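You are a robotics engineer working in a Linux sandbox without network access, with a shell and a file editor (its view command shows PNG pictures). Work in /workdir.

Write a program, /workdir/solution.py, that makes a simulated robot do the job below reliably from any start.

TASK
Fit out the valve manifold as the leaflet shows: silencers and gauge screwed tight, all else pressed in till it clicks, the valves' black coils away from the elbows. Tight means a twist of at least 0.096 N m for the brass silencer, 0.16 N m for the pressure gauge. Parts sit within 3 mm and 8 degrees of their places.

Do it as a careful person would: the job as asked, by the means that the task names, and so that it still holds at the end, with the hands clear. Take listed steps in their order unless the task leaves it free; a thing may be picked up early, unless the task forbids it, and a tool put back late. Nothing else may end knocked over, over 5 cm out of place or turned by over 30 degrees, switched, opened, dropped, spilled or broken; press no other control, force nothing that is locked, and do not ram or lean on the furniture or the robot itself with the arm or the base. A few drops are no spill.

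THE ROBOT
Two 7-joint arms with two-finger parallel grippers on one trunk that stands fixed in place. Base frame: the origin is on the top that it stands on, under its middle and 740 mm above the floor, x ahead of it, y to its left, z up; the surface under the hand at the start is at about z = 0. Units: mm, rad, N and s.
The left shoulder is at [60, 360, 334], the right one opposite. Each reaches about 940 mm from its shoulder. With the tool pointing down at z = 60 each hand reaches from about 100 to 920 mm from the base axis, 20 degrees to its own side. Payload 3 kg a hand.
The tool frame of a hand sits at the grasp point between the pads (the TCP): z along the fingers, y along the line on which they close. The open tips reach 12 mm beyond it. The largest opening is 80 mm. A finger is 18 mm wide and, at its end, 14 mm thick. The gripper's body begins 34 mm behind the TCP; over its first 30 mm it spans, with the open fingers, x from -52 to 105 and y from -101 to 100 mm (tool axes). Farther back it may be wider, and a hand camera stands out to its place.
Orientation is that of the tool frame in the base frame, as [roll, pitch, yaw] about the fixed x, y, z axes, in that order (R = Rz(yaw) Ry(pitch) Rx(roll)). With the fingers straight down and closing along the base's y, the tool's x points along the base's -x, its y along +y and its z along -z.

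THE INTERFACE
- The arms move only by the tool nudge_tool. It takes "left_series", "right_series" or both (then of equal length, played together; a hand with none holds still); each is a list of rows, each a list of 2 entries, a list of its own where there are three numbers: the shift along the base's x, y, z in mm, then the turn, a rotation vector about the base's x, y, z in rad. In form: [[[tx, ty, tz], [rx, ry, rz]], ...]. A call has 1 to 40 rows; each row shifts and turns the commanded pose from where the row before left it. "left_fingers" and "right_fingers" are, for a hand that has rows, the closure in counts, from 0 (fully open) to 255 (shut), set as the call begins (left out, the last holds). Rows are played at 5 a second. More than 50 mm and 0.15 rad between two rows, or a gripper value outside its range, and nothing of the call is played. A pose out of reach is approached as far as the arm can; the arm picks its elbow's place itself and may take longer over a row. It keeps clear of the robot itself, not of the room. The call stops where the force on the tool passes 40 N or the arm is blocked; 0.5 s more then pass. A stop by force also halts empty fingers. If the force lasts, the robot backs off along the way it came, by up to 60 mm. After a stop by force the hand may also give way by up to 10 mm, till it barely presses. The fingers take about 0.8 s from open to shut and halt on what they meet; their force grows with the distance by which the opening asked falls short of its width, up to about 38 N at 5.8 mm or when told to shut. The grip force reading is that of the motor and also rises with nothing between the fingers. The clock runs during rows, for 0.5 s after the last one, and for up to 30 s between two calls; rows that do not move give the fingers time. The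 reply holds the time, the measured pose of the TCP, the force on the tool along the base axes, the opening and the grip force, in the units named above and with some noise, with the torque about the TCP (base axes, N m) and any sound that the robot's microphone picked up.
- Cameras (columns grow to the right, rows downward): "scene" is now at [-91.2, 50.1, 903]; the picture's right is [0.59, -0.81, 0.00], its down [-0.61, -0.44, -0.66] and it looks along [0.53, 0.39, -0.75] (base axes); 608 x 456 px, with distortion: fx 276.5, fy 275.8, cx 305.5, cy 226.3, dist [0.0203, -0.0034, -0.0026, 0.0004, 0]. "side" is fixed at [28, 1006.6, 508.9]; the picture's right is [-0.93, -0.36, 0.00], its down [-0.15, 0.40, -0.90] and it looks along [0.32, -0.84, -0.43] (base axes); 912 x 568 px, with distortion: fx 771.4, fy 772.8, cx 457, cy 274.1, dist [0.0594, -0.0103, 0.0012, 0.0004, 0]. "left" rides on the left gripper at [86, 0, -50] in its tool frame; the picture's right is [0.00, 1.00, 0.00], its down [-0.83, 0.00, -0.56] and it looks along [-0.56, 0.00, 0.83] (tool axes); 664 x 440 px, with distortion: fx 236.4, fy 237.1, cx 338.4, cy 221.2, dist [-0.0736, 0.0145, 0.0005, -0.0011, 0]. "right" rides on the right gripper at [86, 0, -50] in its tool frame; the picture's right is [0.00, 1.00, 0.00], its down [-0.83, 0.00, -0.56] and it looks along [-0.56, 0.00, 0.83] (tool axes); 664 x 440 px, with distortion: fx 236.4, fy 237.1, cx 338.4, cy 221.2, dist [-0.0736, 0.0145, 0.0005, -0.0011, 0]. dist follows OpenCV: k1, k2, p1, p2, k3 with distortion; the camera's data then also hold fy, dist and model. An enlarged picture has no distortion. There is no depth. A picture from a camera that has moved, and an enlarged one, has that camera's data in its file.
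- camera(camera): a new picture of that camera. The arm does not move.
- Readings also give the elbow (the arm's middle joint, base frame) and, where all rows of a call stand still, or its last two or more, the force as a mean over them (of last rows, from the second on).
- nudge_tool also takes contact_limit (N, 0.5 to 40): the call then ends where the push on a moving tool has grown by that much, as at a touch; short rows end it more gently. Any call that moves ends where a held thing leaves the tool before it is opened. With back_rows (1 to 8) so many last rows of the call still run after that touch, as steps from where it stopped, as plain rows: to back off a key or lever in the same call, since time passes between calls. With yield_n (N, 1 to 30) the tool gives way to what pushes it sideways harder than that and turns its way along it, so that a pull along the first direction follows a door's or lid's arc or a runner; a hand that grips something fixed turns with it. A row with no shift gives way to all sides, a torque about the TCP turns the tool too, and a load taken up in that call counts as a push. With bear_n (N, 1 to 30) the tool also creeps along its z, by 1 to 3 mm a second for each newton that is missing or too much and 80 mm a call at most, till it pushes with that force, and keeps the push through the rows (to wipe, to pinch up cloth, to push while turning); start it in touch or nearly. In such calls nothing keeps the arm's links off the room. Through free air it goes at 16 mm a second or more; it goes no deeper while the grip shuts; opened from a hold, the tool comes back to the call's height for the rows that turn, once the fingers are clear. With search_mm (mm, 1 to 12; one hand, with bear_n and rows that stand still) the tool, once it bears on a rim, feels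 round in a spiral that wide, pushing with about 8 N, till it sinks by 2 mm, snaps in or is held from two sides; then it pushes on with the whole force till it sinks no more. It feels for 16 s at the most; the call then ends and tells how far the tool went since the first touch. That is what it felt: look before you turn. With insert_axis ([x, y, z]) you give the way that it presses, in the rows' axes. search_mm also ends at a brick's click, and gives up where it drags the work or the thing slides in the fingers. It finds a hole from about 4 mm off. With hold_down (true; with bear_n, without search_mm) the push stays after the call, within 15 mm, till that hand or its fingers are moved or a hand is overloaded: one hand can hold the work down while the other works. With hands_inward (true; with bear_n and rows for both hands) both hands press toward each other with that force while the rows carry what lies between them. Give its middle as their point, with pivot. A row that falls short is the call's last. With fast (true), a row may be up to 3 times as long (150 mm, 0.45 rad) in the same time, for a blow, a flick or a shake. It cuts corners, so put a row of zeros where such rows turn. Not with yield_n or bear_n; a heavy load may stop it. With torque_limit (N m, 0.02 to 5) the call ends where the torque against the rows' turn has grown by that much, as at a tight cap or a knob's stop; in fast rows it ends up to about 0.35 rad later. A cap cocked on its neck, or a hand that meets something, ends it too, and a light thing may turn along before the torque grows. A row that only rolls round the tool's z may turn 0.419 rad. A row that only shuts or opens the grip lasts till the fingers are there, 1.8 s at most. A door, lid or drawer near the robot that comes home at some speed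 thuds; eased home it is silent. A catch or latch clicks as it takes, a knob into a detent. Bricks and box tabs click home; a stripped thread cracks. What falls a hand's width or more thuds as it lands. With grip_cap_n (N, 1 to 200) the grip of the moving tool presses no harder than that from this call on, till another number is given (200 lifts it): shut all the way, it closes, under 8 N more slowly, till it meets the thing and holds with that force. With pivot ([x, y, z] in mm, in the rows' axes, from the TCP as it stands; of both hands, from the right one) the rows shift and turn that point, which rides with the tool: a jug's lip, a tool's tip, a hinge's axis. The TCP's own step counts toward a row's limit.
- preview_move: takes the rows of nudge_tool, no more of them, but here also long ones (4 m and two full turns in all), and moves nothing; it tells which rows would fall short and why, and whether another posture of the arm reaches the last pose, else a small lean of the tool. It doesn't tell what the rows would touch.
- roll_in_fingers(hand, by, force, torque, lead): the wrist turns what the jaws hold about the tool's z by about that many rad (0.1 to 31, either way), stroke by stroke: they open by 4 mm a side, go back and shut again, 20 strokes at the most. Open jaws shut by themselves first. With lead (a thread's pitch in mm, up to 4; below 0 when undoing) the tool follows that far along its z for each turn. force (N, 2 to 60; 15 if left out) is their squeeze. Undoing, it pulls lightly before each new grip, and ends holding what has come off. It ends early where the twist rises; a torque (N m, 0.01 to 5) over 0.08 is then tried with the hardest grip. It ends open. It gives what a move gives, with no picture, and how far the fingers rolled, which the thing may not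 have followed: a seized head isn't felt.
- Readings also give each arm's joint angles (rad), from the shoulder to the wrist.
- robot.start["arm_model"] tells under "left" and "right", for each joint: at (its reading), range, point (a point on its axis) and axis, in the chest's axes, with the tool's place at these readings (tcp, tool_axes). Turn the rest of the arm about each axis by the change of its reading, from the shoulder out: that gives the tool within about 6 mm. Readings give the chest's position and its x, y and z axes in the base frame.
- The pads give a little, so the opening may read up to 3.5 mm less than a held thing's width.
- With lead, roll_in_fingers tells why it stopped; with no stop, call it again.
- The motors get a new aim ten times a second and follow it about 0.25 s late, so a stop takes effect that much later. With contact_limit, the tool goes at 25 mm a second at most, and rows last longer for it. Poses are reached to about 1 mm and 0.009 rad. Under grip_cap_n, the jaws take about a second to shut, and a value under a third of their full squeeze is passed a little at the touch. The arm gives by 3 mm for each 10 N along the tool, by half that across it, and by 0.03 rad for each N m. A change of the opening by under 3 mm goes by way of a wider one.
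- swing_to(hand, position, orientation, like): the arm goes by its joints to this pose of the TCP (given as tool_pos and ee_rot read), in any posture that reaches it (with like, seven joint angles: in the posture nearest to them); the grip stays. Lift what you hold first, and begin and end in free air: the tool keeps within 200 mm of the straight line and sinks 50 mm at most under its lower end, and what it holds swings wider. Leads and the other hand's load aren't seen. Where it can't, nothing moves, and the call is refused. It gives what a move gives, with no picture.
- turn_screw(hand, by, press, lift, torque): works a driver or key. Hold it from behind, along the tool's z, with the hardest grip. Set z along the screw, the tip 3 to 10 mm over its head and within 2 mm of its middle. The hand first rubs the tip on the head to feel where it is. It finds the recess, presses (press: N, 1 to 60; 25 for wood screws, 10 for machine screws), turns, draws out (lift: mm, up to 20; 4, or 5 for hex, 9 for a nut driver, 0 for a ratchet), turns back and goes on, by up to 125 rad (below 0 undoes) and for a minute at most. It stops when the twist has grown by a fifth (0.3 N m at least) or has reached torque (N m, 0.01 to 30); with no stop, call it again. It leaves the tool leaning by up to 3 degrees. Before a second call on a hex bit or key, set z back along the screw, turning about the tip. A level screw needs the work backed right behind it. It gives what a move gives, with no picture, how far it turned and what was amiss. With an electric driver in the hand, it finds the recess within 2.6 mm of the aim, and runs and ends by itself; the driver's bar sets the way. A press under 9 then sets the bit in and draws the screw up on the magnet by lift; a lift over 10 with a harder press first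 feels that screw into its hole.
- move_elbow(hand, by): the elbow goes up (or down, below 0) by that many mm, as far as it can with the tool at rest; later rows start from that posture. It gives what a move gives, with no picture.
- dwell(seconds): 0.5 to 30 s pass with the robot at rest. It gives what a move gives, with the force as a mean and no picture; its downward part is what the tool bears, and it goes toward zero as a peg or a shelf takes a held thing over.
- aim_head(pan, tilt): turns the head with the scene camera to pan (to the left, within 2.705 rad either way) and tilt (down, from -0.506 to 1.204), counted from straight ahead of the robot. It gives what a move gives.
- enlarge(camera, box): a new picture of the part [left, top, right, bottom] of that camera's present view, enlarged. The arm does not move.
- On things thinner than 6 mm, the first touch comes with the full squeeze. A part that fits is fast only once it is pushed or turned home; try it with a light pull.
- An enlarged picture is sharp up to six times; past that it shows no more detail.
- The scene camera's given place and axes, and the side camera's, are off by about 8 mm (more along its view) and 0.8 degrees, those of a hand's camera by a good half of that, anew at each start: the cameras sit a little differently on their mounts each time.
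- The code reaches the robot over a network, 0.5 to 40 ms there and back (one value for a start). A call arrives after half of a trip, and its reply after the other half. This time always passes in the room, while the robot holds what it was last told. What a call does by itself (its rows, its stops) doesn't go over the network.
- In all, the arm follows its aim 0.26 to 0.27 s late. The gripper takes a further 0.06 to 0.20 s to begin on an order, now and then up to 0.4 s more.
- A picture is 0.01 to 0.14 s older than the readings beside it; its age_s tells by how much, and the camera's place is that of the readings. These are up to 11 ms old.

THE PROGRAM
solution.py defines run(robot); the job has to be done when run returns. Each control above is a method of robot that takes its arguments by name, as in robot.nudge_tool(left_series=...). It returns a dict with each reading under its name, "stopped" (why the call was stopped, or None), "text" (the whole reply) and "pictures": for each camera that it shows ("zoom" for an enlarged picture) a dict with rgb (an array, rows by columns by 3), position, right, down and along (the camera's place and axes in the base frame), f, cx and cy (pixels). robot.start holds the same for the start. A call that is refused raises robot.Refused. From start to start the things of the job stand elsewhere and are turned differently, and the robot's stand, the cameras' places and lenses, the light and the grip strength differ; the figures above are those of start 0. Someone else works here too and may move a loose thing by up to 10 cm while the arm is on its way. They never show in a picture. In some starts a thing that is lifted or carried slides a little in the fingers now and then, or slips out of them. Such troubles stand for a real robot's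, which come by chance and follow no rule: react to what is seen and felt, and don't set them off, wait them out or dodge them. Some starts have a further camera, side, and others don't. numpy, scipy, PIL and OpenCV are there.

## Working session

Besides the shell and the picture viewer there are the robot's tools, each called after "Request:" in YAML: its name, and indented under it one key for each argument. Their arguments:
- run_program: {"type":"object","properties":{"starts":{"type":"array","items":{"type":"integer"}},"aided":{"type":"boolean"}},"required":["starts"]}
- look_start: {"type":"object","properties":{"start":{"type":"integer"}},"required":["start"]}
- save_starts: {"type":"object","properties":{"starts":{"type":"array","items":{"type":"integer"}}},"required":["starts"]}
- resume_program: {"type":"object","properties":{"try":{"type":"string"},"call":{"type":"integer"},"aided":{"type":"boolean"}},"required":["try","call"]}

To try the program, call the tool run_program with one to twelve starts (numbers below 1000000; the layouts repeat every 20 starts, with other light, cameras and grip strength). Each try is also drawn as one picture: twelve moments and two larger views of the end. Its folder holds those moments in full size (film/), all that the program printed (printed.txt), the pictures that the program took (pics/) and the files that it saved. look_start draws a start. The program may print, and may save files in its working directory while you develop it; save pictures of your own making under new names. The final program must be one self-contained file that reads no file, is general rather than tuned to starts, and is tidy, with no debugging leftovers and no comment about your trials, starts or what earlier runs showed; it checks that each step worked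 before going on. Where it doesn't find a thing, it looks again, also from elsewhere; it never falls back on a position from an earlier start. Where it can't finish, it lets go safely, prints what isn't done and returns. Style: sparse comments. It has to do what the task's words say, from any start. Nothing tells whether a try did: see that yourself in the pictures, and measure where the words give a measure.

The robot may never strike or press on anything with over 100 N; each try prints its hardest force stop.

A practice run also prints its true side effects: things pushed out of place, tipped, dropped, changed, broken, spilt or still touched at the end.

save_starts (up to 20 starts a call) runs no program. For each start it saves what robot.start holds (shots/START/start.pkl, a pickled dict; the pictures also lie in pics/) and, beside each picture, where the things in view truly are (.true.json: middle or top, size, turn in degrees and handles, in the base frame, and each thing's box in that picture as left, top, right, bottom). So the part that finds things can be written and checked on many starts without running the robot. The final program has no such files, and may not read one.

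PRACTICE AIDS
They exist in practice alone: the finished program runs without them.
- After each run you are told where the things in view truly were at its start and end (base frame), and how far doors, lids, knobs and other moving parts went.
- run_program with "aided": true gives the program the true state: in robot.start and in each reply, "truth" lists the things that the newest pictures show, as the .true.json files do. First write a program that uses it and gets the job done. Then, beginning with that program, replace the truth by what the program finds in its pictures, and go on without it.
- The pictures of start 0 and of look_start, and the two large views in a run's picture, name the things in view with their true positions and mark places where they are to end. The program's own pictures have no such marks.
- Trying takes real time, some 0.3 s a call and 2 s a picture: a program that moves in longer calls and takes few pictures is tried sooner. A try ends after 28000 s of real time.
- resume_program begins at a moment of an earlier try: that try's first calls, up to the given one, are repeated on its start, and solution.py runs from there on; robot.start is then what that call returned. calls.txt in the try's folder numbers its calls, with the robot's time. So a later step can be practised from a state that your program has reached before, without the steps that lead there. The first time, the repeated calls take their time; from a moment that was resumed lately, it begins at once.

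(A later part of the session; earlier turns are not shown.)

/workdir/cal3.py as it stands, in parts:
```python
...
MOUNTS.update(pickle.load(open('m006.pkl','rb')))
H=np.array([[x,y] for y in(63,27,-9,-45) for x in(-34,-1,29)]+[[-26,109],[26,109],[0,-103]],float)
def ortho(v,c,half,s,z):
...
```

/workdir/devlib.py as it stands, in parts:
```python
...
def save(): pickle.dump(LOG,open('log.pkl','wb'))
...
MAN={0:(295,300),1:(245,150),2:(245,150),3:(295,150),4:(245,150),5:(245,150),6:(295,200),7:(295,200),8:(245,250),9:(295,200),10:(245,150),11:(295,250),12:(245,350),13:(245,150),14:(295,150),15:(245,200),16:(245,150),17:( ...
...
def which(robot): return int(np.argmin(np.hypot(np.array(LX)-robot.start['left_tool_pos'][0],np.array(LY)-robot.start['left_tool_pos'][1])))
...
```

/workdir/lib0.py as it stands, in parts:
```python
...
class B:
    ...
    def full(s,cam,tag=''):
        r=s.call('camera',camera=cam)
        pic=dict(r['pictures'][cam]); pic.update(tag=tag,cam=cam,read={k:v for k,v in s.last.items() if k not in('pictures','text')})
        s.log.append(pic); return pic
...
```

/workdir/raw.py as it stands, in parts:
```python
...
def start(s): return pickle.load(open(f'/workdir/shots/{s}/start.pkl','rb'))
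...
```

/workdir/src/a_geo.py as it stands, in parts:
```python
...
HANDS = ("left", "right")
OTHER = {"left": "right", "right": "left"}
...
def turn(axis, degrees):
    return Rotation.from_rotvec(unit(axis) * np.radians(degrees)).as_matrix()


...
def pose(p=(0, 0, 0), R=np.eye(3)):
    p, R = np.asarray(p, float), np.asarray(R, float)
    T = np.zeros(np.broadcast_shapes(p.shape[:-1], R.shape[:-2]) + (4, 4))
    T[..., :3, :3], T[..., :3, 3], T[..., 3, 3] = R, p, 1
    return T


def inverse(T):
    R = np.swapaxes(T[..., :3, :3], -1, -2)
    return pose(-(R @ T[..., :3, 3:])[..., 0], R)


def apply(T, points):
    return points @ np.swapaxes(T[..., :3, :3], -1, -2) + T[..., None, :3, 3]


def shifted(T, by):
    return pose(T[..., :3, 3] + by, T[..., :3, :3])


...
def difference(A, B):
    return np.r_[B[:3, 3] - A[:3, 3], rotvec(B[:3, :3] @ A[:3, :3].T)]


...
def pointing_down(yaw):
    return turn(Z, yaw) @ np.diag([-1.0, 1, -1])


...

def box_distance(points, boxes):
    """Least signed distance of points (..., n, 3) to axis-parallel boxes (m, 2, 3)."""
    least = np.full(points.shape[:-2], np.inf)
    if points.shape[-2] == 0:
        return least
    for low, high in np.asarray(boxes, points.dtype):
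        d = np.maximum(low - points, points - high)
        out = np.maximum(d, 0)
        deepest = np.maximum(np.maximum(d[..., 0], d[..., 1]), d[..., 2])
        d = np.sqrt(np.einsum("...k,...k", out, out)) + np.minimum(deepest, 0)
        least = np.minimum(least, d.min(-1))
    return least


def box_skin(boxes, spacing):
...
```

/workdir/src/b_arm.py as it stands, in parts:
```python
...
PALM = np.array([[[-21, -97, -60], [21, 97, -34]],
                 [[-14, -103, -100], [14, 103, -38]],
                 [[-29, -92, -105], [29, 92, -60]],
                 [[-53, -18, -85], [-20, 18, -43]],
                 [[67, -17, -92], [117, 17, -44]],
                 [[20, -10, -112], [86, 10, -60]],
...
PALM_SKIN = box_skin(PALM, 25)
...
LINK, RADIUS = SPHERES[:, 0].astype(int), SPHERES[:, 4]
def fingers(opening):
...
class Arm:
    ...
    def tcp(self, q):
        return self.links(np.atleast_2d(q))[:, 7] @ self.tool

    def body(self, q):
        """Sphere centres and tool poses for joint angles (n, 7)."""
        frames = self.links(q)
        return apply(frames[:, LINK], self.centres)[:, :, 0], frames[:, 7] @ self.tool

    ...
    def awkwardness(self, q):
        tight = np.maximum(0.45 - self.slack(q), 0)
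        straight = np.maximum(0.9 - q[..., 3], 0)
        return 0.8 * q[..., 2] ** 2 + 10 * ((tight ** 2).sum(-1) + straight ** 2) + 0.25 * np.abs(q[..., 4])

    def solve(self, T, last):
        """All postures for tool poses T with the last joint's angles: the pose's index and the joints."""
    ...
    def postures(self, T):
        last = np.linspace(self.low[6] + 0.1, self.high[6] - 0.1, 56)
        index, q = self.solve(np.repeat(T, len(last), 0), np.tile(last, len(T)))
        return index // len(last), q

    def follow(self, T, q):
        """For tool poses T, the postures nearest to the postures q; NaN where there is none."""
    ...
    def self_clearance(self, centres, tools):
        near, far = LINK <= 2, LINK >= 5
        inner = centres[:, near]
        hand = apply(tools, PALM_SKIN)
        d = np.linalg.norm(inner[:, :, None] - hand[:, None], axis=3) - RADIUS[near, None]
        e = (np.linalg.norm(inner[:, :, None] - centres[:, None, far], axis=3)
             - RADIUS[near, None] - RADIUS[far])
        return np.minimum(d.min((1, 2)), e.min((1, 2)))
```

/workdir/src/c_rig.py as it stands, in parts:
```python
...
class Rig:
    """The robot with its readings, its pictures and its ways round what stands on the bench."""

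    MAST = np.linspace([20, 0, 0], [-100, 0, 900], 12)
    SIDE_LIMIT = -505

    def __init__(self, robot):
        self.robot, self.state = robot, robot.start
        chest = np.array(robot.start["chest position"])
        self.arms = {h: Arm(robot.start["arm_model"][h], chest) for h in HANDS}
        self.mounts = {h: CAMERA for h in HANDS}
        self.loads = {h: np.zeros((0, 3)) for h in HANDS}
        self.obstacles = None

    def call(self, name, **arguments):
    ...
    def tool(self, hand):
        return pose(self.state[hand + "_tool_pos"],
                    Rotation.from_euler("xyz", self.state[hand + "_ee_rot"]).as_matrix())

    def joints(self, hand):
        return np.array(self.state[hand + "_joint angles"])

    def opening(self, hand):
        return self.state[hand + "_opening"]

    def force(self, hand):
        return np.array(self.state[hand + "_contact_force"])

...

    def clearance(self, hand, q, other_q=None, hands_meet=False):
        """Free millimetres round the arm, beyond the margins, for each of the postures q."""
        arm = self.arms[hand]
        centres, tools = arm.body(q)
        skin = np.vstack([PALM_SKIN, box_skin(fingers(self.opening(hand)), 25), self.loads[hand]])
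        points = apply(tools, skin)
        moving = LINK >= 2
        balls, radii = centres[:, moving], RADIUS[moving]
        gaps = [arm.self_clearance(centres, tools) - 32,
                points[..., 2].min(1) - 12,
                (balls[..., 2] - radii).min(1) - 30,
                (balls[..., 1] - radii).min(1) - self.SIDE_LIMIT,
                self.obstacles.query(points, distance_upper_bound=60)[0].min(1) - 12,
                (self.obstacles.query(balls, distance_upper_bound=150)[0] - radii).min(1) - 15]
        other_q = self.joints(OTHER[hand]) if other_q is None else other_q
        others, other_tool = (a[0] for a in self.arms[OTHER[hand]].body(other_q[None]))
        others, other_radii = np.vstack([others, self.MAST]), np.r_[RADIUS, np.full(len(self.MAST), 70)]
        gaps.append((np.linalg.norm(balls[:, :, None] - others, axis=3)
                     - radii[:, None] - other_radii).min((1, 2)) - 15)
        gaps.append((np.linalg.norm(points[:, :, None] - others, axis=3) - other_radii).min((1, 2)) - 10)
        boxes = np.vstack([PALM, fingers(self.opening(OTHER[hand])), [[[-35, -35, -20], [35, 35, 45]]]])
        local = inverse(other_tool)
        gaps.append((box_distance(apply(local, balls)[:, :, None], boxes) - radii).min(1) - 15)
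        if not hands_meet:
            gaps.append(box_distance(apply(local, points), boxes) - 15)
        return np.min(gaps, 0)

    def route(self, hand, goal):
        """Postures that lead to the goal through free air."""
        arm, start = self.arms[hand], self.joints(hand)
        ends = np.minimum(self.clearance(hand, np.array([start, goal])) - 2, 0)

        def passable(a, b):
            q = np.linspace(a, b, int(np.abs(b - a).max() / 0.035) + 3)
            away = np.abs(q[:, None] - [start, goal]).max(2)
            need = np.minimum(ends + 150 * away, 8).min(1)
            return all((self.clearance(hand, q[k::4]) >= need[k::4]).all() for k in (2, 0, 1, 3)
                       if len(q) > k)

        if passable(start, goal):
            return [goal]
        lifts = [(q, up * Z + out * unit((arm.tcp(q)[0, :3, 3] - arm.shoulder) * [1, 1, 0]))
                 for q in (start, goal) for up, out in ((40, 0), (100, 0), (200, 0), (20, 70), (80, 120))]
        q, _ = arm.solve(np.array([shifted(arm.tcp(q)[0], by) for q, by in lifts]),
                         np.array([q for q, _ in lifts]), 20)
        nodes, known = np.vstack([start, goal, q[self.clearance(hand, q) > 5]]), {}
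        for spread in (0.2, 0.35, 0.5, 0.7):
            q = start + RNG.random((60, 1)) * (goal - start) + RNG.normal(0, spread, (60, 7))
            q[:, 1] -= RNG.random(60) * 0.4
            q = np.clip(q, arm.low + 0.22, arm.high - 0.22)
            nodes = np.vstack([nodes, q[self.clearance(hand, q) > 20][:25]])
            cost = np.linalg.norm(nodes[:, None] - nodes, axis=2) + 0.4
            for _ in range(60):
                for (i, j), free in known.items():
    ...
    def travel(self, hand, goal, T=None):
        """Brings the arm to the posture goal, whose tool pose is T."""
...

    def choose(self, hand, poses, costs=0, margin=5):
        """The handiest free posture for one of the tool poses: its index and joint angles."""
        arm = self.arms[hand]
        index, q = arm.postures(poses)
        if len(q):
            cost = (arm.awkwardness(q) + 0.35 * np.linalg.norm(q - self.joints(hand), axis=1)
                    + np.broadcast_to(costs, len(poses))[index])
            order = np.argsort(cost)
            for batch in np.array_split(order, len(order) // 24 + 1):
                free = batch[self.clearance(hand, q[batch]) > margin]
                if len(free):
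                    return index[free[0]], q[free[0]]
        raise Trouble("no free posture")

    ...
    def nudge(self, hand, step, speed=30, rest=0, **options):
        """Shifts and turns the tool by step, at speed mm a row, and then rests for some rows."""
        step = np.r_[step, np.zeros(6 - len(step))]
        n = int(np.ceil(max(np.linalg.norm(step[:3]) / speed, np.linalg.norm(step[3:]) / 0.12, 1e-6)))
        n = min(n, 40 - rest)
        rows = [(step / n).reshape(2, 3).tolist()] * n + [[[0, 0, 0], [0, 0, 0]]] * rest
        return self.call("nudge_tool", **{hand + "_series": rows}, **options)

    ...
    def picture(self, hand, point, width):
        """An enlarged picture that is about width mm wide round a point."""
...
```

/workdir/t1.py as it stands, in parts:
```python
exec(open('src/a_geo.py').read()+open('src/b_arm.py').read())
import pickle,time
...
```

View /workdir/v/a.png

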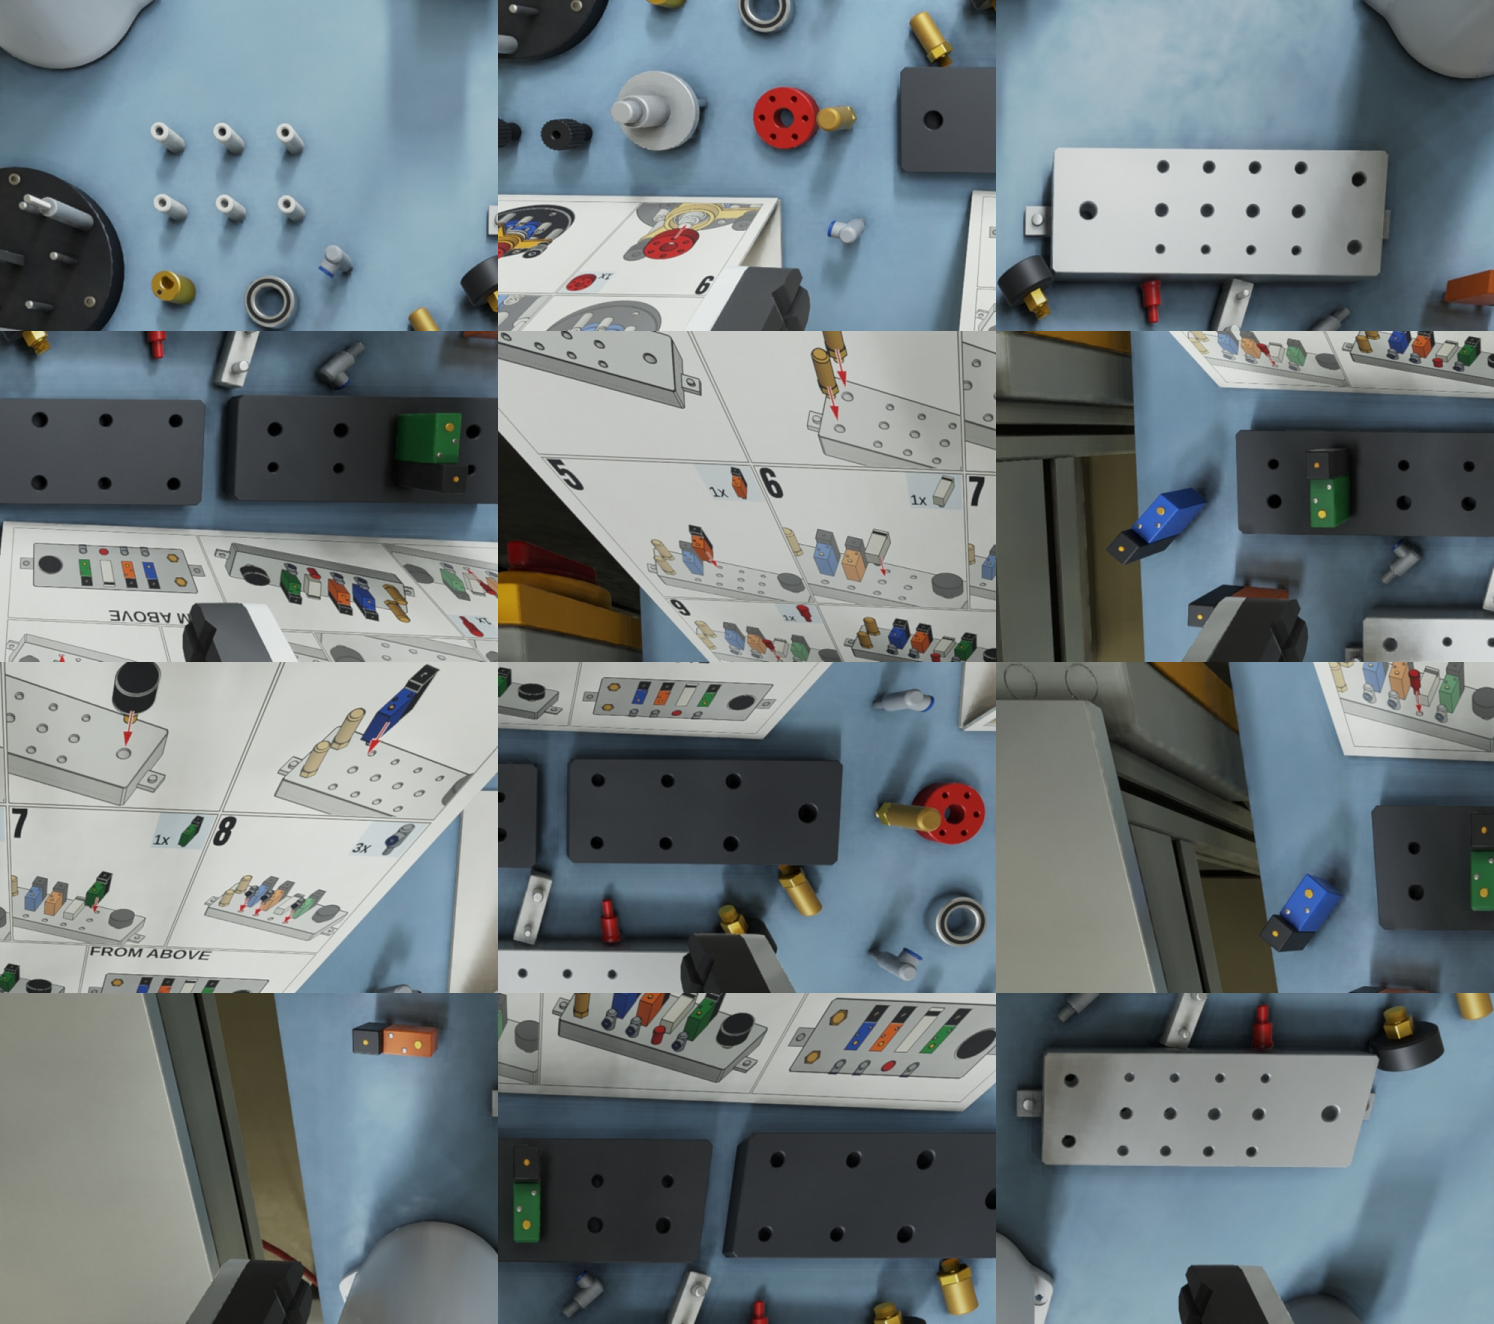

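```bash
cd /workdir && cut -c1-330 runs/010_start1/printed.txt | head -60; cat m8.py | head -50; cat runs/011_start*/printed.txt | cut -c1-250 | head -60
```

```text
== brass silencer [338.0, 100.0, 23.0] 23.0
over 8.0 [-0.4  -0.2   0.3   0.09  0.    0.32] [-0.1 -0.7 -0.8] [0.0, -0.01, -0.01] 34.1 0.1 None []
down 11.3 [ 0.6  -0.8  -0.6  -0.03  0.11 -0.2 ] [-1.  -0.4 -0.2] [0.01, -0.01, 0.02] 34.1 0.1 None []
corr 12.1 [ 0.5   0.3   0.4  -0.03  0.11 -0.2 ] [ 0.  -1.7  0.2] [-0.06, 0.03, 0.0] 34.1 0.0 None []
shut 13.0 [-0.7   0.1   0.3  -0.03  0.11 -0.2 ] [1.  0.4 1.1] [0.05, 0.02, -0.01] 16.6 34.1 None []
up 14.6 [336.7 101.  110.7] [ 1.   0.3 -0.6] [0.02, 0.0, 0.0] 16.6 33.7 None []
[('brass silencer', [338.0, 101.0, 94.0], 23.0, 0)]
down 25.8 [-0.6   0.4  33.5  -0.02 -0.06  0.22] [-0.3  0.3  0.1] [-0.02, 0.0, 0.0] 16.6 33.6 None [('right hand out of reach, approached as far as the arm can', "row 1 (row 1: the arm would meet the robot's body; short by 8.0 mm and 0.0 rad)")]
corr 26.6 [-0.4   0.3  33.5  -0.02 -0.06  0.22] [-0.4  0.4 -0.3] [-0.04, 0.01, 0.0] 16.6 33.9 None [('right hand out of reach, approached as far as the arm can', "row 1 (row 1: the arm would meet the robot's body; short by 17.0 mm and 0.0 rad)")]
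search 39.1 [-0.4   0.4  33.5  -0.02 -0.06  0.22] [-0.1 -0.6 -0.4] [0.03, 0.04, 0.0] 16.6 33.6 None [('right hand out of reach, approached as far as the arm can', "row 1, 2, 3, 4, 5, 6, 7, 8, 9, 10, 11 (row 1: the arm would meet the robot's body; short by 0.0 mm and 0.0 rad)")]
time: 39.1
left_tool_pos: [400.1, 619.6, 400.2]
left_ee_rot: [3.141, 0.0, -3.141]
left_contact_force: [-0.1, 0.1, -0.4]
left_mean force: [-0.07, -0.04, -0.04]
left_wrist_torque: [-0.03, -0.02, 0.02]
left_opening: 80.2
left_gripper_force: 0.0
left_joint angles: [-0.6, -0.408, -0.045, 2.318, -0.019, 1.232, -0.637]
left_elbow: [16.8, 334.5, 656.6]
right_tool_pos: [223.6, 259.4, 103.5]
right_ee_rot: [3.141, 0.001, 2.36]

roll 41.2 [-0.5   0.4  33.4  -0.02 -0.06  0.22] [-0.1  0.1 -1.2] [-0.02, -0.02, 0.01] 17.2 15.1 the wrist has no room to roll [('fingers rolled', 0.0), ('strokes', 0)]

[('brass silencer', [224.0, 259.0, 86.0], -22.0, 0)]
roll 43.2 [-0.5   0.4  33.2  -0.02 -0.06  0.22] [ 0.3 -0.1 -0.4] [0.01, 0.02, 0.0] 17.2 13.3 the wrist has no room to roll [('fingers rolled', 0.0), ('strokes', 0)]

[('brass silencer', [224.0, 259.0, 86.0], -22.0, 0)]
roll 45.4 [-0.5   0.4  33.1  -0.02 -0.06  0.22] [-0.2 -0.2  0.4] [-0.01, -0.04, 0.01] 17.2 13.7 the wrist has no room to roll [('fingers rolled', 0.0), ('strokes', 0)]

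[('brass silencer', [224.0, 259.0, 86.0], -22.0, 0)]
[]
== pressure gauge [350.0, -69.0, 22.0] -105.0
over 55.4 [-0.1  -0.6  -0.1  -0.   -0.03 -0.13] [0.  1.3 1. ] [0.01, 0.03, -0.01] 58.2 0.1 None []
down 58.7 [-0.1   0.2   0.2  -0.    0.15  0.1 ] [-0.2  0.4  0.1] [0.01, 0.02, -0.02] 58.2 0.0 None []
corr 59.5 [-0.1   0.2   0.3  -0.    0.03  0.1 ] [0.1 0.2 0.7] [0.01, -0.01, 0.03] 58.2 0.1 None []
shut 60.9 [-0.2   0.2   0.2  -0.    0.15  0.1 ] [-0.1  0.1 -0.7] [-0.02, -0.04, 0.01] 41.6 34.2 None []
up 62.5 [349.5 -69.2 106.2] [ 0.2  0.1 -1.3] [-0.06, 0.0, 0.0] 41.6 34.1 None []
[('pressure gauge', [350.0, -70.0, 92.0], -105.0, 0)]
down 68.1 [ 0.    0.2  -0.2  -0.    0.03  0.1 ] [-0.3 -0.5  0. ] [0.0, 0.0, -0.02] 41.6 33.7 None []
corr 68.9 [ 0.1   0.2  -0.1  -0.    0.15  0.1 ] [-0.5  0.5 -1.6] [0.02, 0.03, -0.01] 41.6 34.2 None []
search 73.5 [ 0.1   0.2  -6.8   0.28 -0.09 -0.58] [0.5 1.  0.9] [0.01, 0.02, 0.0] 41.6 34.1 stopped in row 11 (right hand): it sank and bears again, or is held from two sides; the commanded pose is now the measured one [('the right tool went since the first touch', [0.0, 0.0, 0.0]), ('stopped in row 11 (right hand)', 'it sank an

roll 143.9 [   0.1    -0.2   -11.5     0.02    0.43 -170.  ] [ 1.6 -0.7 -0.2] [0.0, 0.03, 0.01] 63.5 0.0 None [('fingers rolled', 18.675), ('strokes', 7)]

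[('pressure gauge', [250.0, 47.0, 40.0], -97.0, 0)]
roll 193.2 [ -0.3    0.6  -12.7   -0.23   0.02   7.4 ] [ 0.2 -0.2 -0.2] [0.01, 0.02, 0.01] 63.4 0.1 the twist at the wrist rose to the torque asked for [('fingers rolled', 6.161), ('strokes', 5)]

[('pressure gauge', [250.0, 47.0, 39.0], -100.0, 0)]
[('pressure gauge', [250.0, 47.0, 39.0], -100.0, 0)]
== blue valve [257.0, 374.0, 27.0] -43.0
Traceback (most recent call last):
  File "solution.py", line 712, in run
    fingers_(w+16); T=go(p+[0,0,70],yaws); st('over',T); T=shifted(T,[0,0,-70]); down(T)
                      ~~^^^^^^^^^^^^^^^^^
def start_world():
    return cKDTree(box_skin([[[100,-600,0],[480,900,60]],[[480,-600,0],[700,900,100]],[[600,-600,0],[700,900,270]],[[690,-600,0],[700,900,900]]],12))
def park(rig,h):
    Ts=np.array([pose([400,-280 if h=='right' else 620,400],pointing_down(y)) for y in(0,45,-45)]); i,q=rig.choose(h,Ts); rig.travel(h,q,Ts[i])
def run(robot):
  try:
    t0=time.time(); rig=Rig(robot); rig.obstacles=start_world(); h='right'; s=which(robot)
    for k in HANDS: rig.nudge(k,[0,0,370-rig.tool(k)[2,3]])
    park(rig,'left')
    if s==1:
        R=pointing_down(90)@turn(Y,-55.8)
        if (R@CAMERA[:3,2])[2]<-0.1: R=pointing_down(90)@turn(Y,55.8)
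        C=pose(np.array([400,-130,340])-R@CAMERA[:3,3],R)
        i,q=rig.choose('right',C[None],margin=-30); rig.travel('right',q,C)
        T=pose([400,180,300],pointing_down(-90)); i,q=rig.choose('left',T[None],margin=-20); rig.travel('left',q,T)
        keep(rig.picture('right',[400,180,360],330),'hand',other=rig.tool('left')); park(rig,'left')
    z={1:55,2:110}[s]; out=[]
    T=pose([330,130,160],pointing_down(0)); i,q=rig.choose(h,T[None]); rig.travel(h,q,T)
    for az in(-20,-60):
      for yaw in range(-80,271,25):
        u=turn(Z,az)@X; A=rig.tool(h); p=np.array([60,360,z])+u*290
        rows=[[(p-A[:3,3]).tolist(),[0,0,0]]]+[[[0,0,0],[0,0,np.radians(yaw)/3]]]*3+[[(-u*5).tolist(),[0,0,0]]]*36
        t=robot.preview_move(right_series=rows)['text']; out.append((az,yaw,z,t))
        print(az,yaw,t[:20].replace('\n',' '),t[t.find('(row'):][:80].replace('\n',' '))
    pickle.dump(out,open('prev.pkl','wb')); print(t)
  finally: save()
-20 -80 right hand would fal (row 4: the arm would meet the robot's body; short by 0.0 mm and 0.052 rad; no c
-20 -55 right hand would fal (row 15: the arm would meet the other arm; short by 5.0 mm and 0.0 rad; no clear
-20 -30 right hand would fal (row 20: the arm would meet the robot's body; short by 4.0 mm and 0.0 rad; no cl
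-20 -5 right hand would fal (row 20: the arm would meet the other arm; short by 5.0 mm and 0.0 rad; no clear
-20 20 right hand would fal (row 27: the arm would meet the robot's body; short by 4.0 mm and 0.0 rad; no cl
-20 45 right hand would fal (row 23: the arm would meet the other arm; short by 4.0 mm and 0.0 rad; no clear
-20 70 right hand would fal (row 22: the arm would meet the robot's body; short by 7.0 mm and 0.0 rad; no cl
-20 95 right hand would fal (row 24: the arm would meet the robot's body; short by 8.0 mm and 0.0 rad; no cl
-20 120 right hand would fal (row 31: the arm would meet the robot's body; short by 4.0 mm and 0.0 rad; no cl
-20 145 right hand would fal (row 31: the arm would meet the robot's body; short by 3.0 mm and 0.0 rad; no cl
-20 170 right hand would fal (row 32: the arm would meet the other arm; short by 7.0 mm and 0.0 rad; no clear
-20 195 right hand would fal (row 32: the arm would meet the other arm; short by 6.0 mm and 0.0 rad; no clear
-20 220 right hand would fal (row 25: the arm would meet the robot's body; short by 7.0 mm and 0.0 rad; no cl
-20 245 right hand would fal (row 22: the arm would meet the robot's body; short by 5.0 mm and 0.0 rad; no cl
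-20 270 right hand would fal (row 22: the arm would meet the robot's body; short by 3.0 mm and 0.0 rad; no cl
-60 -80 right hand would fal (row 12: the arm would meet the robot's body; short by 6.0 mm and 0.0 rad; no cl
-60 -55 right hand would fal (row 20: the arm would meet the robot's body; short by 4.0 mm and 0.0 rad; no cl
-60 -30 right hand would fal (row 24: the arm would meet the robot's body; short by 3.0 mm and 0.0 rad; no cl
-60 -5 right hand would fal (row 26: the arm would meet the other arm; short by 6.0 mm and 0.0 rad; no clear
-60 20 right hand would fal (row 22: the arm would meet the robot's body; short by 6.0 mm and 0.0 rad; no cl
-60 45 right hand would fal (row 22: the arm would meet the robot's body; short by 4.0 mm and 0.0 rad; no cl
-60 70 right hand would fal (row 26: the arm would meet the other arm; short by 4.0 mm and 0.0 rad; no clear
-60 95 right hand would fal (row 26: the arm would meet the other arm; short by 5.0 mm and 0.0 rad; no clear
-60 120 right hand would fal (row 26: the arm would meet the other arm; short by 4.0 mm and 0.0 rad; no clear
-60 145 right hand would fal (row 26: the arm would meet the other arm; short by 5.0 mm and 0.0 rad; no clear
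-60 170 right hand would fal (row 26: the arm would meet the other arm; short by 5.0 mm and 0.0 rad; no clear
-60 195 right hand would fal (row 22: the arm would meet the robot's body; short by 5.0 mm and 0.0 rad; no cl
-60 220 right hand would fal (row 22: the arm would meet the robot's body; short by 6.0 mm and 0.0 rad; no cl
-60 245 right hand would fal (row 26: the arm would meet the other arm; short by 7.0 mm and 0.0 rad; no clear
-60 270 right hand would fal (row 24: the arm would meet the robot's body; short by 5.0 mm and 0.0 rad; no cl
right hand would fall short: row 24, 25, 26, 27, 28, 29, 30, 31, 32, 33, 34, 35, 36, 37, 38, 39, 40 (row 24: the arm would meet the robot's body; short by 5.0 mm and 0.0 rad; no clear posture reaches the last pose from here)
-20 -80 right hand would fal (row 4: the arm would meet the other arm; short by 0.0 mm and 0.175 rad; no clea
-20 -55 right hand would fal (row 9: the arm would meet the other arm; short by 3.0 mm and 0.0 rad; no clear 
-20 -30 right hand would fal (row 19: the arm would meet the other arm; short by 4.0 mm and 0.0 rad; no clear
-20 -5 right hand would fal (row 28: the arm would meet the other arm; short by 5.0 mm and 0.0 rad; no clear
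-20 20 right hand would fal (row 29: the arm would meet the other arm; short by 3.0 mm and 0.0 rad; no clear
-20 45 right hand would fal (row 24: the arm would meet the robot's body; short by 4.0 mm and 0.0 rad; no cl
-20 70 right hand would fal (row 22: the arm would meet the robot's body; short by 3.0 mm and 0.0 rad; no cl
-20 95 right hand would fal (row 24: the arm would meet the robot's body; short by 5.0 mm and 0.0 rad; no cl
-20 120 right hand would fal (row 29: the arm would meet the other arm; short by 5.0 mm and 0.0 rad; no clear
-20 145 right hand would fal (row 30: the arm would meet the other arm; short by 5.0 mm and 0.0 rad; no clear
-20 170 right hand would fal (row 29: the arm would meet the other arm; short by 5.0 mm and 0.0 rad; no clear
-20 195 right hand would fal (row 29: the arm would meet the other arm; short by 4.0 mm and 0.0 rad; no clear
-20 220 right hand would fal (row 25: the arm would meet the robot's body; short by 5.0 mm and 0.0 rad; no cl
-20 245 right hand would fal (row 23: the arm would meet the robot's body; short by 6.0 mm and 0.0 rad; no cl
-20 270 right hand would fal (row 23: the arm would meet the robot's body; short by 3.0 mm and 0.0 rad; no cl
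-60 -80 right hand would fal (row 11: the arm would meet the robot's body; short by 7.0 mm and 0.0 rad; no cl
-60 -55 right hand would fal (row 24: the arm would meet the other arm; short by 6.0 mm and 0.0 rad; no clear
-60 -30 right hand would fal (row 24: the arm would meet the other arm; short by 5.0 mm and 0.0 rad; no clear
-60 -5 right hand would fal (row 24: the arm would meet the other arm; short by 6.0 mm and 0.0 rad; no clear
-60 20 right hand would fal (row 23: the arm would meet the other arm; short by 7.0 mm and 0.0 rad; no clear
-60 45 right hand would fal (row 23: the arm would meet the other arm; short by 5.0 mm and 0.0 rad; no clear
-60 70 right hand would fal (row 24: the arm would meet the other arm; short by 6.0 mm and 0.0 rad; no clear
-60 95 right hand would fal (row 24: the arm would meet the other arm; short by 6.0 mm and 0.0 rad; no clear
-60 120 right hand would fal (row 24: the arm would meet the other arm; short by 7.0 mm and 0.0 rad; no clear
-60 145 right hand would fal (row 24: the arm would meet the other arm; short by 6.0 mm and 0.0 rad; no clear
-60 170 right hand would fal (row 24: the arm would meet the other arm; short by 7.0 mm and 0.0 rad; no clear
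-60 195 right hand would fal (row 23: the arm would meet the other arm; short by 5.0 mm and 0.0 rad; no clear
-60 220 right hand would fal (row 23: the arm would meet the robot's body; short by 7.0 mm and 0.0 rad; no cl
-60 245 right hand would fal (row 24: the arm would meet the other arm; short by 5.0 mm and 0.0 rad; no clear
```

```bash
cd /workdir && python - <<'E'
s=open('src/c_rig.py').read()
a=s.index('    def clearance('); b=s.index('    def route(')
s=s[:a]+'''    def clearance(self, hand, q, other_q=None, at_work=False, hands_meet=False):
        """Free millimetres round the arm, beyond the margins, for each of the postures q.

        The things near a hand that is at work, and a hand that it meets, are checked more finely elsewhere.
        """
        arm = self.arms[hand]
        centres, tools = arm.body(q)
        points = apply(tools, np.vstack([PALM_SKIN, box_skin(fingers(self.opening(hand)), 25), self.loads[hand]]))
        balls, radii = centres[:, LINK >= 2], RADIUS[LINK >= 2]
        other_q = self.joints(OTHER[hand]) if other_q is None else other_q
        others, other_tool = (a[0] for a in self.arms[OTHER[hand]].body(other_q[None]))
        others, other_radii = np.vstack([others, self.MAST]), np.r_[RADIUS, np.full(len(self.MAST), 70)]
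        other_hand = np.vstack([PALM, fingers(self.opening(OTHER[hand])), [[[-35, -35, -20], [35, 35, 45]]]])
        local = inverse(other_tool)
        gaps = [arm.self_clearance(centres, tools) - 24,
                (balls[..., 2] - radii).min(1) - 30,
                (balls[..., 1] - radii).min(1) - self.side_limit,
                (self.obstacles.query(balls, distance_upper_bound=150)[0] - radii).min(1) - 15,
                (distances(balls, others) - radii[:, None] - other_radii).min((1, 2)) - 22,
                (distances(points, others) - other_radii).min((1, 2)) - 26,
                (box_distance(apply(local, balls)[:, :, None], other_hand) - radii).min(1) - 26]
        if not at_work:
            gaps += [points[..., 2].min(1) - 12,
                     self.obstacles.query(points, distance_upper_bound=60)[0].min(1) - 14]
        if not hands_meet:
            gaps.append(box_distance(apply(local, points), other_hand) - 15)
        return np.min(gaps, 0)

'''+s[b:]
s=s.replace('''        q, _ = arm.solve(np.array([shifted(arm.tcp(q)[0], by) for q, by in lifts]),
                         np.array([q for q, _ in lifts]), 20)
''','''        q = arm.follow(np.array([shifted(arm.tcp(q)[0], by) for q, by in lifts]), np.array([q for q, _ in lifts]))
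        q = np.vstack([start, q[np.isfinite(q[:, 0])]])
''')
s=s.replace("    SIDE_LIMIT = -505\n","").replace("        self.obstacles = None\n","        self.obstacles, self.side_limit = None, -505\n")
s=s.replace("def choose(self, hand, poses, costs=0, margin=5):","def choose(self, hand, poses, costs=0, margin=5, **options):").replace("self.clearance(hand, q[batch]) > margin","self.clearance(hand, q[batch], **options) > margin")
open('src/c_rig.py','w').write(s)
s=open('src/a_geo.py').read()
s=s.replace('''def box_distance(''','''def distances(a, b):
    """Between all points of a (..., n, 3) and of b (..., m, 3)."""
    squares = (a * a).sum(-1)[..., None] + (b * b).sum(-1)[..., None, :] - 2 * a @ np.swapaxes(b, -1, -2)
    return np.sqrt(np.maximum(squares, 0))


def box_distance(''')
open('src/a_geo.py','w').write(s)
s=open('src/b_arm.py').read()
a=s.index("        inner = centres[:, near]")
s=s[:a]+'''        outer = np.concatenate([apply(tools, PALM_SKIN), centres[:, far]], 1)
        radii = np.r_[np.zeros(len(PALM_SKIN)), RADIUS[far]]
        return (distances(centres[:, near], outer) - RADIUS[near, None] - radii).min((1, 2))
'''
open('src/b_arm.py','w').write(s)
E
cat > m9.py <<'E'
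def start_world():
    return cKDTree(box_skin([[[100,-600,0],[480,900,60]],[[480,-600,0],[700,900,100]],[[600,-600,0],[700,900,270]],[[690,-600,0],[700,900,900]]],12))
def park(rig,h):
    Ts=np.array([pose([400,-280 if h=='right' else 620,400],pointing_down(y)) for y in(0,45,-45)]); i,q=rig.choose(h,Ts); rig.travel(h,q,Ts[i])
def counts(w): return int(round(255*(1-w/80)))
def run(robot):
  try:
    t0=time.time(); rig=Rig(robot); rig.obstacles=start_world(); h='left'; s=which(robot)
    M=np.array([MAN[s][0]+5,MAN[s][1],26.])
    tr=[t for t in robot.start['truth']]
    for k in HANDS: rig.nudge(k,[0,0,370-rig.tool(k)[2,3]])
    park(rig,'right')
    def st(tag,T=None):
        r=rig.state; print(tag,r['time'],rig.tool(h)[:3,3] if T is None else difference(T,rig.tool(h))*[1,1,1,57,57,57],rig.force(h),r[h+'_wrist_torque'],rig.opening(h),r['stopped'],[(k,str(v)[:90]) for k,v in r.items() if k not in robot.start and k!='text' and 'mean' not in k and 'allow' not in k and 'stopped' not in k])
    def go(p,yaws,drop):
        Ts=np.array([pose(p,pointing_down(y)) for y in yaws]); i,q=rig.choose(h,Ts,margin=0,at_work=True)
        U=shifted(Ts[i],[0,0,drop]); q2=rig.arms[h].follow(U[None],q[None])[0]; print('q',q,q2)
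        rig.travel(h,q2,U); return Ts[i]
    def fingers_(w): rig.nudge(h,[0,0,0],rest=0,**{h+'_fingers':counts(w)})
    def down(T,limit=8):
        rig.nudge(h,difference(rig.tool(h),T),contact_limit=limit)
        rig.nudge(h,difference(rig.tool(h),T)); st('corr',T); print('q',rig.joints(h))
    def see(p):
        TAG[0]='x'; rig.picture(h,p,110); print([(t['name'],t['centre'],t.get('yaw'),t.get('tilt')) for t in TRUTH[0] if np.linalg.norm(np.array(t['centre'])-p)<40])
    jobs=[('brass silencer',[-26,109],9,31,18,0.96),('blue valve',[-1,63],12,31,18,0),('elbow connector',[-34,63],14,21,14,0),('stop plug',[-34,-9],12,19,14,0)]
    for n,hole,stem,gz,w,tq in jobs:
        c=[t for t in tr if t['name']==n and not t.get('tilt')]
        if not c: print('no',n); continue
        t=min(c,key=lambda t:-t['centre'][1]); print('==',n,t['centre'],t['yaw'])
        foot=t['centre'][2]-t['size'][2]/2; p=np.array([*t['centre'][:2],foot+stem+gz]); off=0
        yaws=[0,45,-45,90,-90,135,-135,180]; 
        if 'valve' in n or 'elbow' in n: yaws=[t['yaw']+90,t['yaw']-90]
        if 'elbow' in n: p+=turn(Z,t['yaw']+90)@[4.25,0,0]
        if 'valve' in n: p+=turn(Z,t['yaw']+90)@[-6,0,0]
        fingers_(w+16); T=go(p,yaws,70); down(T)
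        fingers_(0); st('shut',T); G=rig.tool(h)
        rig.nudge(h,[0,0,70],rest=2); see(rig.tool(h)[:3,3])
        q=M+[hole[0]+9*('valve' in n),hole[1],gz+stem+3]
        if not tq and 'plug' not in n: yaws=[np.degrees(np.arctan2(-G[1,0],-G[0,0]))-t['yaw']-90]
        if 'plug' in n: yaws=[0,180]
        T=go(q,yaws,50); down(T); T=shifted(T,[0,0,-stem-3])
        if tq:
            r=rig.nudge(h,[0,0,0],rest=10,bear_n=8,search_mm=4); st('search',T)
            for k in range(4):
                r=rig.call('roll_in_fingers',hand=h,by=30,force=15,torque=tq*0.125,lead=1.0); st('roll',T); see(rig.tool(h)[:3,3])
                if r['stopped']: break
        else:
            for k in range(9):
                r=rig.nudge(h,[0,0,-2.5],speed=1.25,rest=3); st('push',T)
                if rig.force(h)[2]>22: break
            see(rig.tool(h)[:3,3])
            for k in range(3): r=rig.nudge(h,[0,0,3],rest=3,speed=1); st('pull',T)
        fingers_(w+4); rig.nudge(h,[0,0,60]); see(q-[0,0,30])
  finally: save()
E
cat > b.sh <<'E'
#!/bin/bash
cat src/*.py devlib.py "$@" > solution.py && python -c "import ast;ast.parse(open('solution.py').read())"
E
chmod +x b.sh; ./b.sh m9.py
```

```text
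(no output)
```

Request:
run_program:
  starts: [6]
  aided: true

```text
start 6: the program crashed; ended at 17 s after 11 calls; force stops 0; side effects: air silencer0 is still touched; picture: runs/012_start6/film.png
truly, at the start (base frame, mm): blue valve middle [304.0, 468.0, 27.0], turned -25.0 degrees; orange valve middle [367.0, 412.0, 27.0], turned 31.0 degrees; green valve middle [464.0, 338.0, 35.0], turned -94.0 degrees; blanking module middle [362.0, 335.0, 15.0], turned 68.0 degrees; elbow connector middle [364.0, 214.0, 19.0], turned 150.0 degrees; elbow connector middle [362.0, 102.0, 19.0], turned -46.0 degrees; elbow connector middle [477.0, 105.0, 25.0], turned -90.0 degrees; stop plug middle [270.0, 44.0, 17.0], turned 111.0 degrees; brass silencer middle [358.0, 162.0, 23.0], turned -32.0 degrees; brass silencer middle [416.0, -93.0, 23.0], turned -30.0 degrees; pressure gauge middle [364.0, 3.0, 22.0], turned -32.0 degrees; leaflet middle [624.0, 200.0, 133.0], turned -90.0 degrees; valve holder middle [462.0, 312.0, 10.0], turned -94.0 degrees; fitting holder middle [455.0, 75.0, 10.0], turned -90.0 degrees; output flange middle [460.0, -120.0, 7.0], turned -90.0 degrees; pin carrier middle [455.0, -215.0, 29.0], turned -75.0 degrees
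truly, at the end (base frame, mm): blue valve middle [304.0, 468.0, 27.0], turned -25.0 degrees; orange valve middle [367.0, 412.0, 27.0], turned 31.0 degrees; green valve middle [464.0, 338.0, 35.0], turned -94.0 degrees; blanking module middle [362.0, 335.0, 15.0], turned 68.0 degrees; elbow connector middle [364.0, 214.0, 19.0], turned 150.0 degrees; elbow connector middle [362.0, 102.0, 19.0], turned -46.0 degrees; elbow connector middle [477.0, 105.0, 25.0], turned -90.0 degrees; stop plug middle [270.0, 44.0, 17.0], turned 111.0 degrees; brass silencer middle [357.0, 162.0, 94.0], turned -32.0 degrees; brass silencer middle [416.0, -93.0, 23.0], turned -30.0 degrees; pressure gauge middle [364.0, 3.0, 22.0], turned -32.0 degrees; fitting holder middle [455.0, 75.0, 10.0], turned -90.0 degrees; valve holder middle [462.0, 312.0, 10.0], turned -94.0 degrees; leaflet middle [624.0, 200.0, 133.0], turned -90.0 degrees; ring roller middle [295.0, -115.0, 10.0], turned -90.0 degrees; ball bearing middle [370.0, -135.0, 6.0], turned -90.0 degrees
== brass silencer [358.0, 162.0, 23.0] -32.0
q [ 0.53  0.23  0.03  2.82 -0.09  0.09 -0.13] [ 0.29 -0.05  0.31  2.86  0.05  0.33 -0.23]
corr 14.5 [ 0.4  -0.3  -0.2   0.02 -0.02  0.22] [ 0.9 -0.1 -0.7] [0.01, -0.04, 0.01] 34.7 None []
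q [ 0.36  0.24  0.14  2.81 -0.33  0.1   0.05]
shut 15.6 [ 0.4  -0.4  -0.3  -0.06  0.06  0.22] [ 0.1  0.6 -0.2] [-0.03, -0.01, 0.0] 17.0 None []
[('brass silencer', [357.0, 162.0, 94.0], -32.0, 0)]
q [-0.35  0.21  0.79  2.79  2.52 -0.25 -0.53] [nan nan nan nan nan nan nan]
Traceback (most recent call last):
  File "solution.py", line 739, in run
    T=go(q,yaws,50); down(T); T=shifted(T,[0,0,-stem-3])
  File "solution.py", line 716, in go
    rig.travel(h,q2,U); return Ts[i]
    ~~~~~~~~~~^^^^^^^^
  File "solution.py", line 405, in travel
    for q in self.route(hand, goal):
             ~~~~~~~~~~^^^^^^^^^^^^
  File "solution.py", line 363, in route
    ends = np.minimum(self.clearance(hand, np.array([start, goal])) - 2, 0)
                      ~~~~~~~~~~~~~~^^^^^^^^^^^^^^^^^^^^^^^^^^^^^^^
  File "solution.py", line 349, in clearance
    (self.obstacles.query(balls, distance_upper_bound=150)[0] - radii).min(1) - 15,
     ~~~~~~~~~~~~~~~~~~~~^^^^^^^^^^^^^^^^^^^^^^^^^^^^^^^^^
  File "scipy/spatial/_ckdtree.pyx", line 794, in scipy.spatial._ckdtree.cKDTree.query
ValueError: 'x' must be finite, check for nan or inf values
```

```bash
cd /workdir && python - <<'E'
s=open('m9.py').read()
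a=s.index("    def go("); b=s.index("    def fingers_")
s=s[:a]+'''    def go(p,yaws,drop):
        Ts=np.array([pose(p,pointing_down(y)) for y in yaws]); arm=rig.arms[h]
        i,q=arm.postures(shifted(Ts,[0,0,drop])); q1=q
        for d in(drop/2,0,-15):
            q1=arm.follow(shifted(Ts[i],[0,0,d]),q1); ok=np.isfinite(q1[:,0]); i,q,q1=i[ok],q[ok],q1[ok]
        c=arm.awkwardness(q)+arm.awkwardness(q1)+100*(np.minimum(rig.clearance(h,q,at_work=True),rig.clearance(h,q1,at_work=True))<2)
        k=c.argmin(); print('q',c[k].round(1),q[k],q1[k])
        rig.travel(h,q[k],shifted(Ts[i[k]],[0,0,drop])); return Ts[i[k]]
'''+s[b:]
s=s.replace("h='left'; s=which","h='right'; s=which").replace("    park(rig,'right')\n","    park(rig,'left')\n")
s=s.replace("t=min(c,key=lambda t:-t['centre'][1])","t=min(c,key=lambda t:abs(t['centre'][1]-100))").replace("[-26,109]","[26,109]").replace("('blue valve',[-1,63]","('blue valve',[-1,-45]").replace("[-34,63]","[-34,-45]")
s=s.replace("'blue valve'","'green valve' if s==13 else 'blue valve'")
open('m9.py','w').write(s)
E
./b.sh m9.py
```

```text
(no output)
```

Request:
run_program:
  starts: [10]
  aided: true

```text
start 10: the program crashed; ended at 216 s after 74 calls; force stops 0; side effects: none; picture: runs/013_start10/film.png
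truly, at the start (base frame, mm): blue valve middle [326.0, 217.0, 27.0], turned 23.0 degrees; orange valve middle [205.0, 349.0, 27.0], turned 127.0 degrees; green valve middle [319.0, 313.0, 27.0], turned -124.0 degrees; blanking module middle [301.0, 385.0, 15.0], turned 49.0 degrees; elbow connector middle [518.0, -75.0, 19.0], turned 113.0 degrees; elbow connector middle [295.0, -80.0, 19.0], turned 53.0 degrees; elbow connector middle [329.0, 95.0, 19.0], turned 103.0 degrees; stop plug middle [483.0, -149.0, 17.0], turned 118.0 degrees; brass silencer middle [306.0, 2.0, 23.0], turned 60.0 degrees; brass silencer middle [346.0, 25.0, 23.0], turned 174.0 degrees; pressure gauge middle [404.0, -63.0, 33.0], turned -89.0 degrees; leaflet middle [572.0, 174.0, 133.0], turned -89.0 degrees; third main switch middle [570.0, 543.0, 8.0], turned to 90.0 degrees (shut 0.0, open 90.0); valve holder middle [405.0, 275.0, 10.0], turned -90.0 degrees; fitting holder middle [402.0, 19.0, 10.0], turned -89.0 degrees; output flange middle [410.0, -170.0, 7.0], turned -90.0 degrees
truly, at the end (base frame, mm): blue valve middle [264.0, 105.0, 41.0], turned -90.0 degrees; orange valve middle [205.0, 349.0, 27.0], turned 127.0 degrees; green valve middle [319.0, 313.0, 27.0], turned -124.0 degrees; blanking module middle [301.0, 385.0, 15.0], turned 49.0 degrees; elbow connector middle [518.0, -75.0, 19.0], turned 113.0 degrees; elbow connector middle [295.0, -80.0, 19.0], turned 53.0 degrees; elbow connector middle [213.0, 105.0, 33.0], turned -89.0 degrees; stop plug middle [483.0, -149.0, 17.0], turned 118.0 degrees; brass silencer middle [306.0, 2.0, 23.0], turned 60.0 degrees; brass silencer middle [276.0, 259.0, 41.0], turned -88.0 degrees; pressure gauge middle [404.0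, -63.0, 33.0], turned -89.0 degrees; fitting holder middle [402.0, 19.0, 10.0], turned -89.0 degrees; valve holder middle [405.0, 275.0, 10.0], turned -90.0 degrees; ring roller middle [245.0, -165.0, 10.0], turned -90.0 degrees; ring roller middle [190.0, -165.0, 10.0], turned -90.0 degrees; ball bearing middle [320.0, -185.0, 6.0], turned -90.0 degrees
truly, parts that move: third main switch turns from 0 (shut) to 90 (open) degrees: 90 at the start, 90 to 90 on the way, 90 at the end
 connector', [329.0, 94.0, 90.0], 103.0, 1)]
q 0.7 [ 0.63  0.28  0.59  2.42 -0.32  0.51  1.47] [ 0.66  0.48  0.51  2.38 -0.6   0.41  1.67]
corr 192.5 [ 0.9  -0.3   0.   -0.09  0.   -0.1 ] [-0.2  1.  -0.1] [0.04, 0.01, -0.01] 13.1 None []
q [ 0.71  0.41  0.47  2.4  -0.47  0.41  1.58]
push 194.0 [ 2.6   0.3  14.5  -0.09  0.   -0.1 ] [ 0.5 -0.1  0.8] [0.0, 0.04, -0.01] 13.1 None []
push 195.6 [ 2.3   0.2  12.1  -0.09  0.   -0.1 ] [ 0.4  0.1 -0.3] [0.0, 0.03, 0.04] 13.1 None []
push 197.1 [ 2.7   0.1  10.   -0.2   0.17 -0.1 ] [-1.1 -0.9  2.1] [0.0, 0.1, 0.03] 13.1 None []
push 198.7 [ 2.6   0.    8.9   0.09  0.11 -0.1 ] [-1.9  0.5  4. ] [0.04, 0.05, -0.01] 13.1 None []
push 200.2 [ 3.1  -0.1   5.8   0.03  0.23  0.03] [-2.9  0.7  3.3] [0.05, 0.06, 0.03] 13.1 None []
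push 201.8 [ 3.2   0.2   5.1  -0.2   0.17  0.02] [-3.3 -2.8  7.7] [-0.12, 0.13, 0.02] 13.1 None []
push 203.3 [ 3.5   0.1   4.2  -0.03  0.17 -0.04] [-2.7 -1.4 10.7] [-0.05, 0.13, 0.04] 13.1 None []
push 204.8 [ 3.9   0.5   1.9  -0.09  0.   -0.1 ] [-1.1 -3.2 10.7] [-0.09, 0.04, 0.0] 13.1 None []
push 206.4 [ 3.7   0.6  -0.1  -0.09  0.   -0.1 ] [-2.8 -4.1 14.9] [-0.08, 0.06, 0.02] 13.1 None [('heard', 'snap')]
[('elbow connector', [214.0, 105.0, 31.0], -89.0, 3)]
pull 208.2 [ 3.7   0.5  -0.2  -0.09  0.   -0.21] [-2.  -0.8  5.8] [-0.02, 0.0, 0.02] 13.1 None []
pull 209.9 [ 3.4   0.3  -0.1  -0.03 -0.11 -0.21] [ 2.   0.5 -2.8] [0.07, -0.06, 0.04] 13.1 None []
pull 211.7 [ 3.3  -0.6   0.9   0.32 -0.11 -0.21] [ 0.1  5.3 -9.9] [0.17, -0.09, -0.04] 13.1 None []
[('elbow connector', [213.0, 105.0, 33.0], -89.0, 2)]
== stop plug [483.0, -149.0, 17.0] 118.0
q 0.0 [ 0.44  0.23  0.02  2.49 -0.01  0.43  0.47] [ 0.46  0.47  0.    2.44 -0.01  0.23  0.47]
Traceback (most recent call last):
  File "solution.py", line 737, in run
    fingers_(w+16); T=go(p,yaws,70); down(T)
                      ~~^^^^^^^^^^^
  File "solution.py", line 720, in go
    rig.travel(h,q[k],shifted(Ts[i[k]],[0,0,drop])); return Ts[i[k]]
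    ~~~~~~~~~~^^^^^^^^^^^^^^^^^^^^^^^^^^^^^^^^^^^^^
  File "solution.py", line 405, in travel
    for q in self.route(hand, goal):
             ~~~~~~~~~~^^^^^^^^^^^^
  File "solution.py", line 401, in route
    raise Trouble("no free way for the arm")
<run_path>.Trouble: no free way for the arm
```

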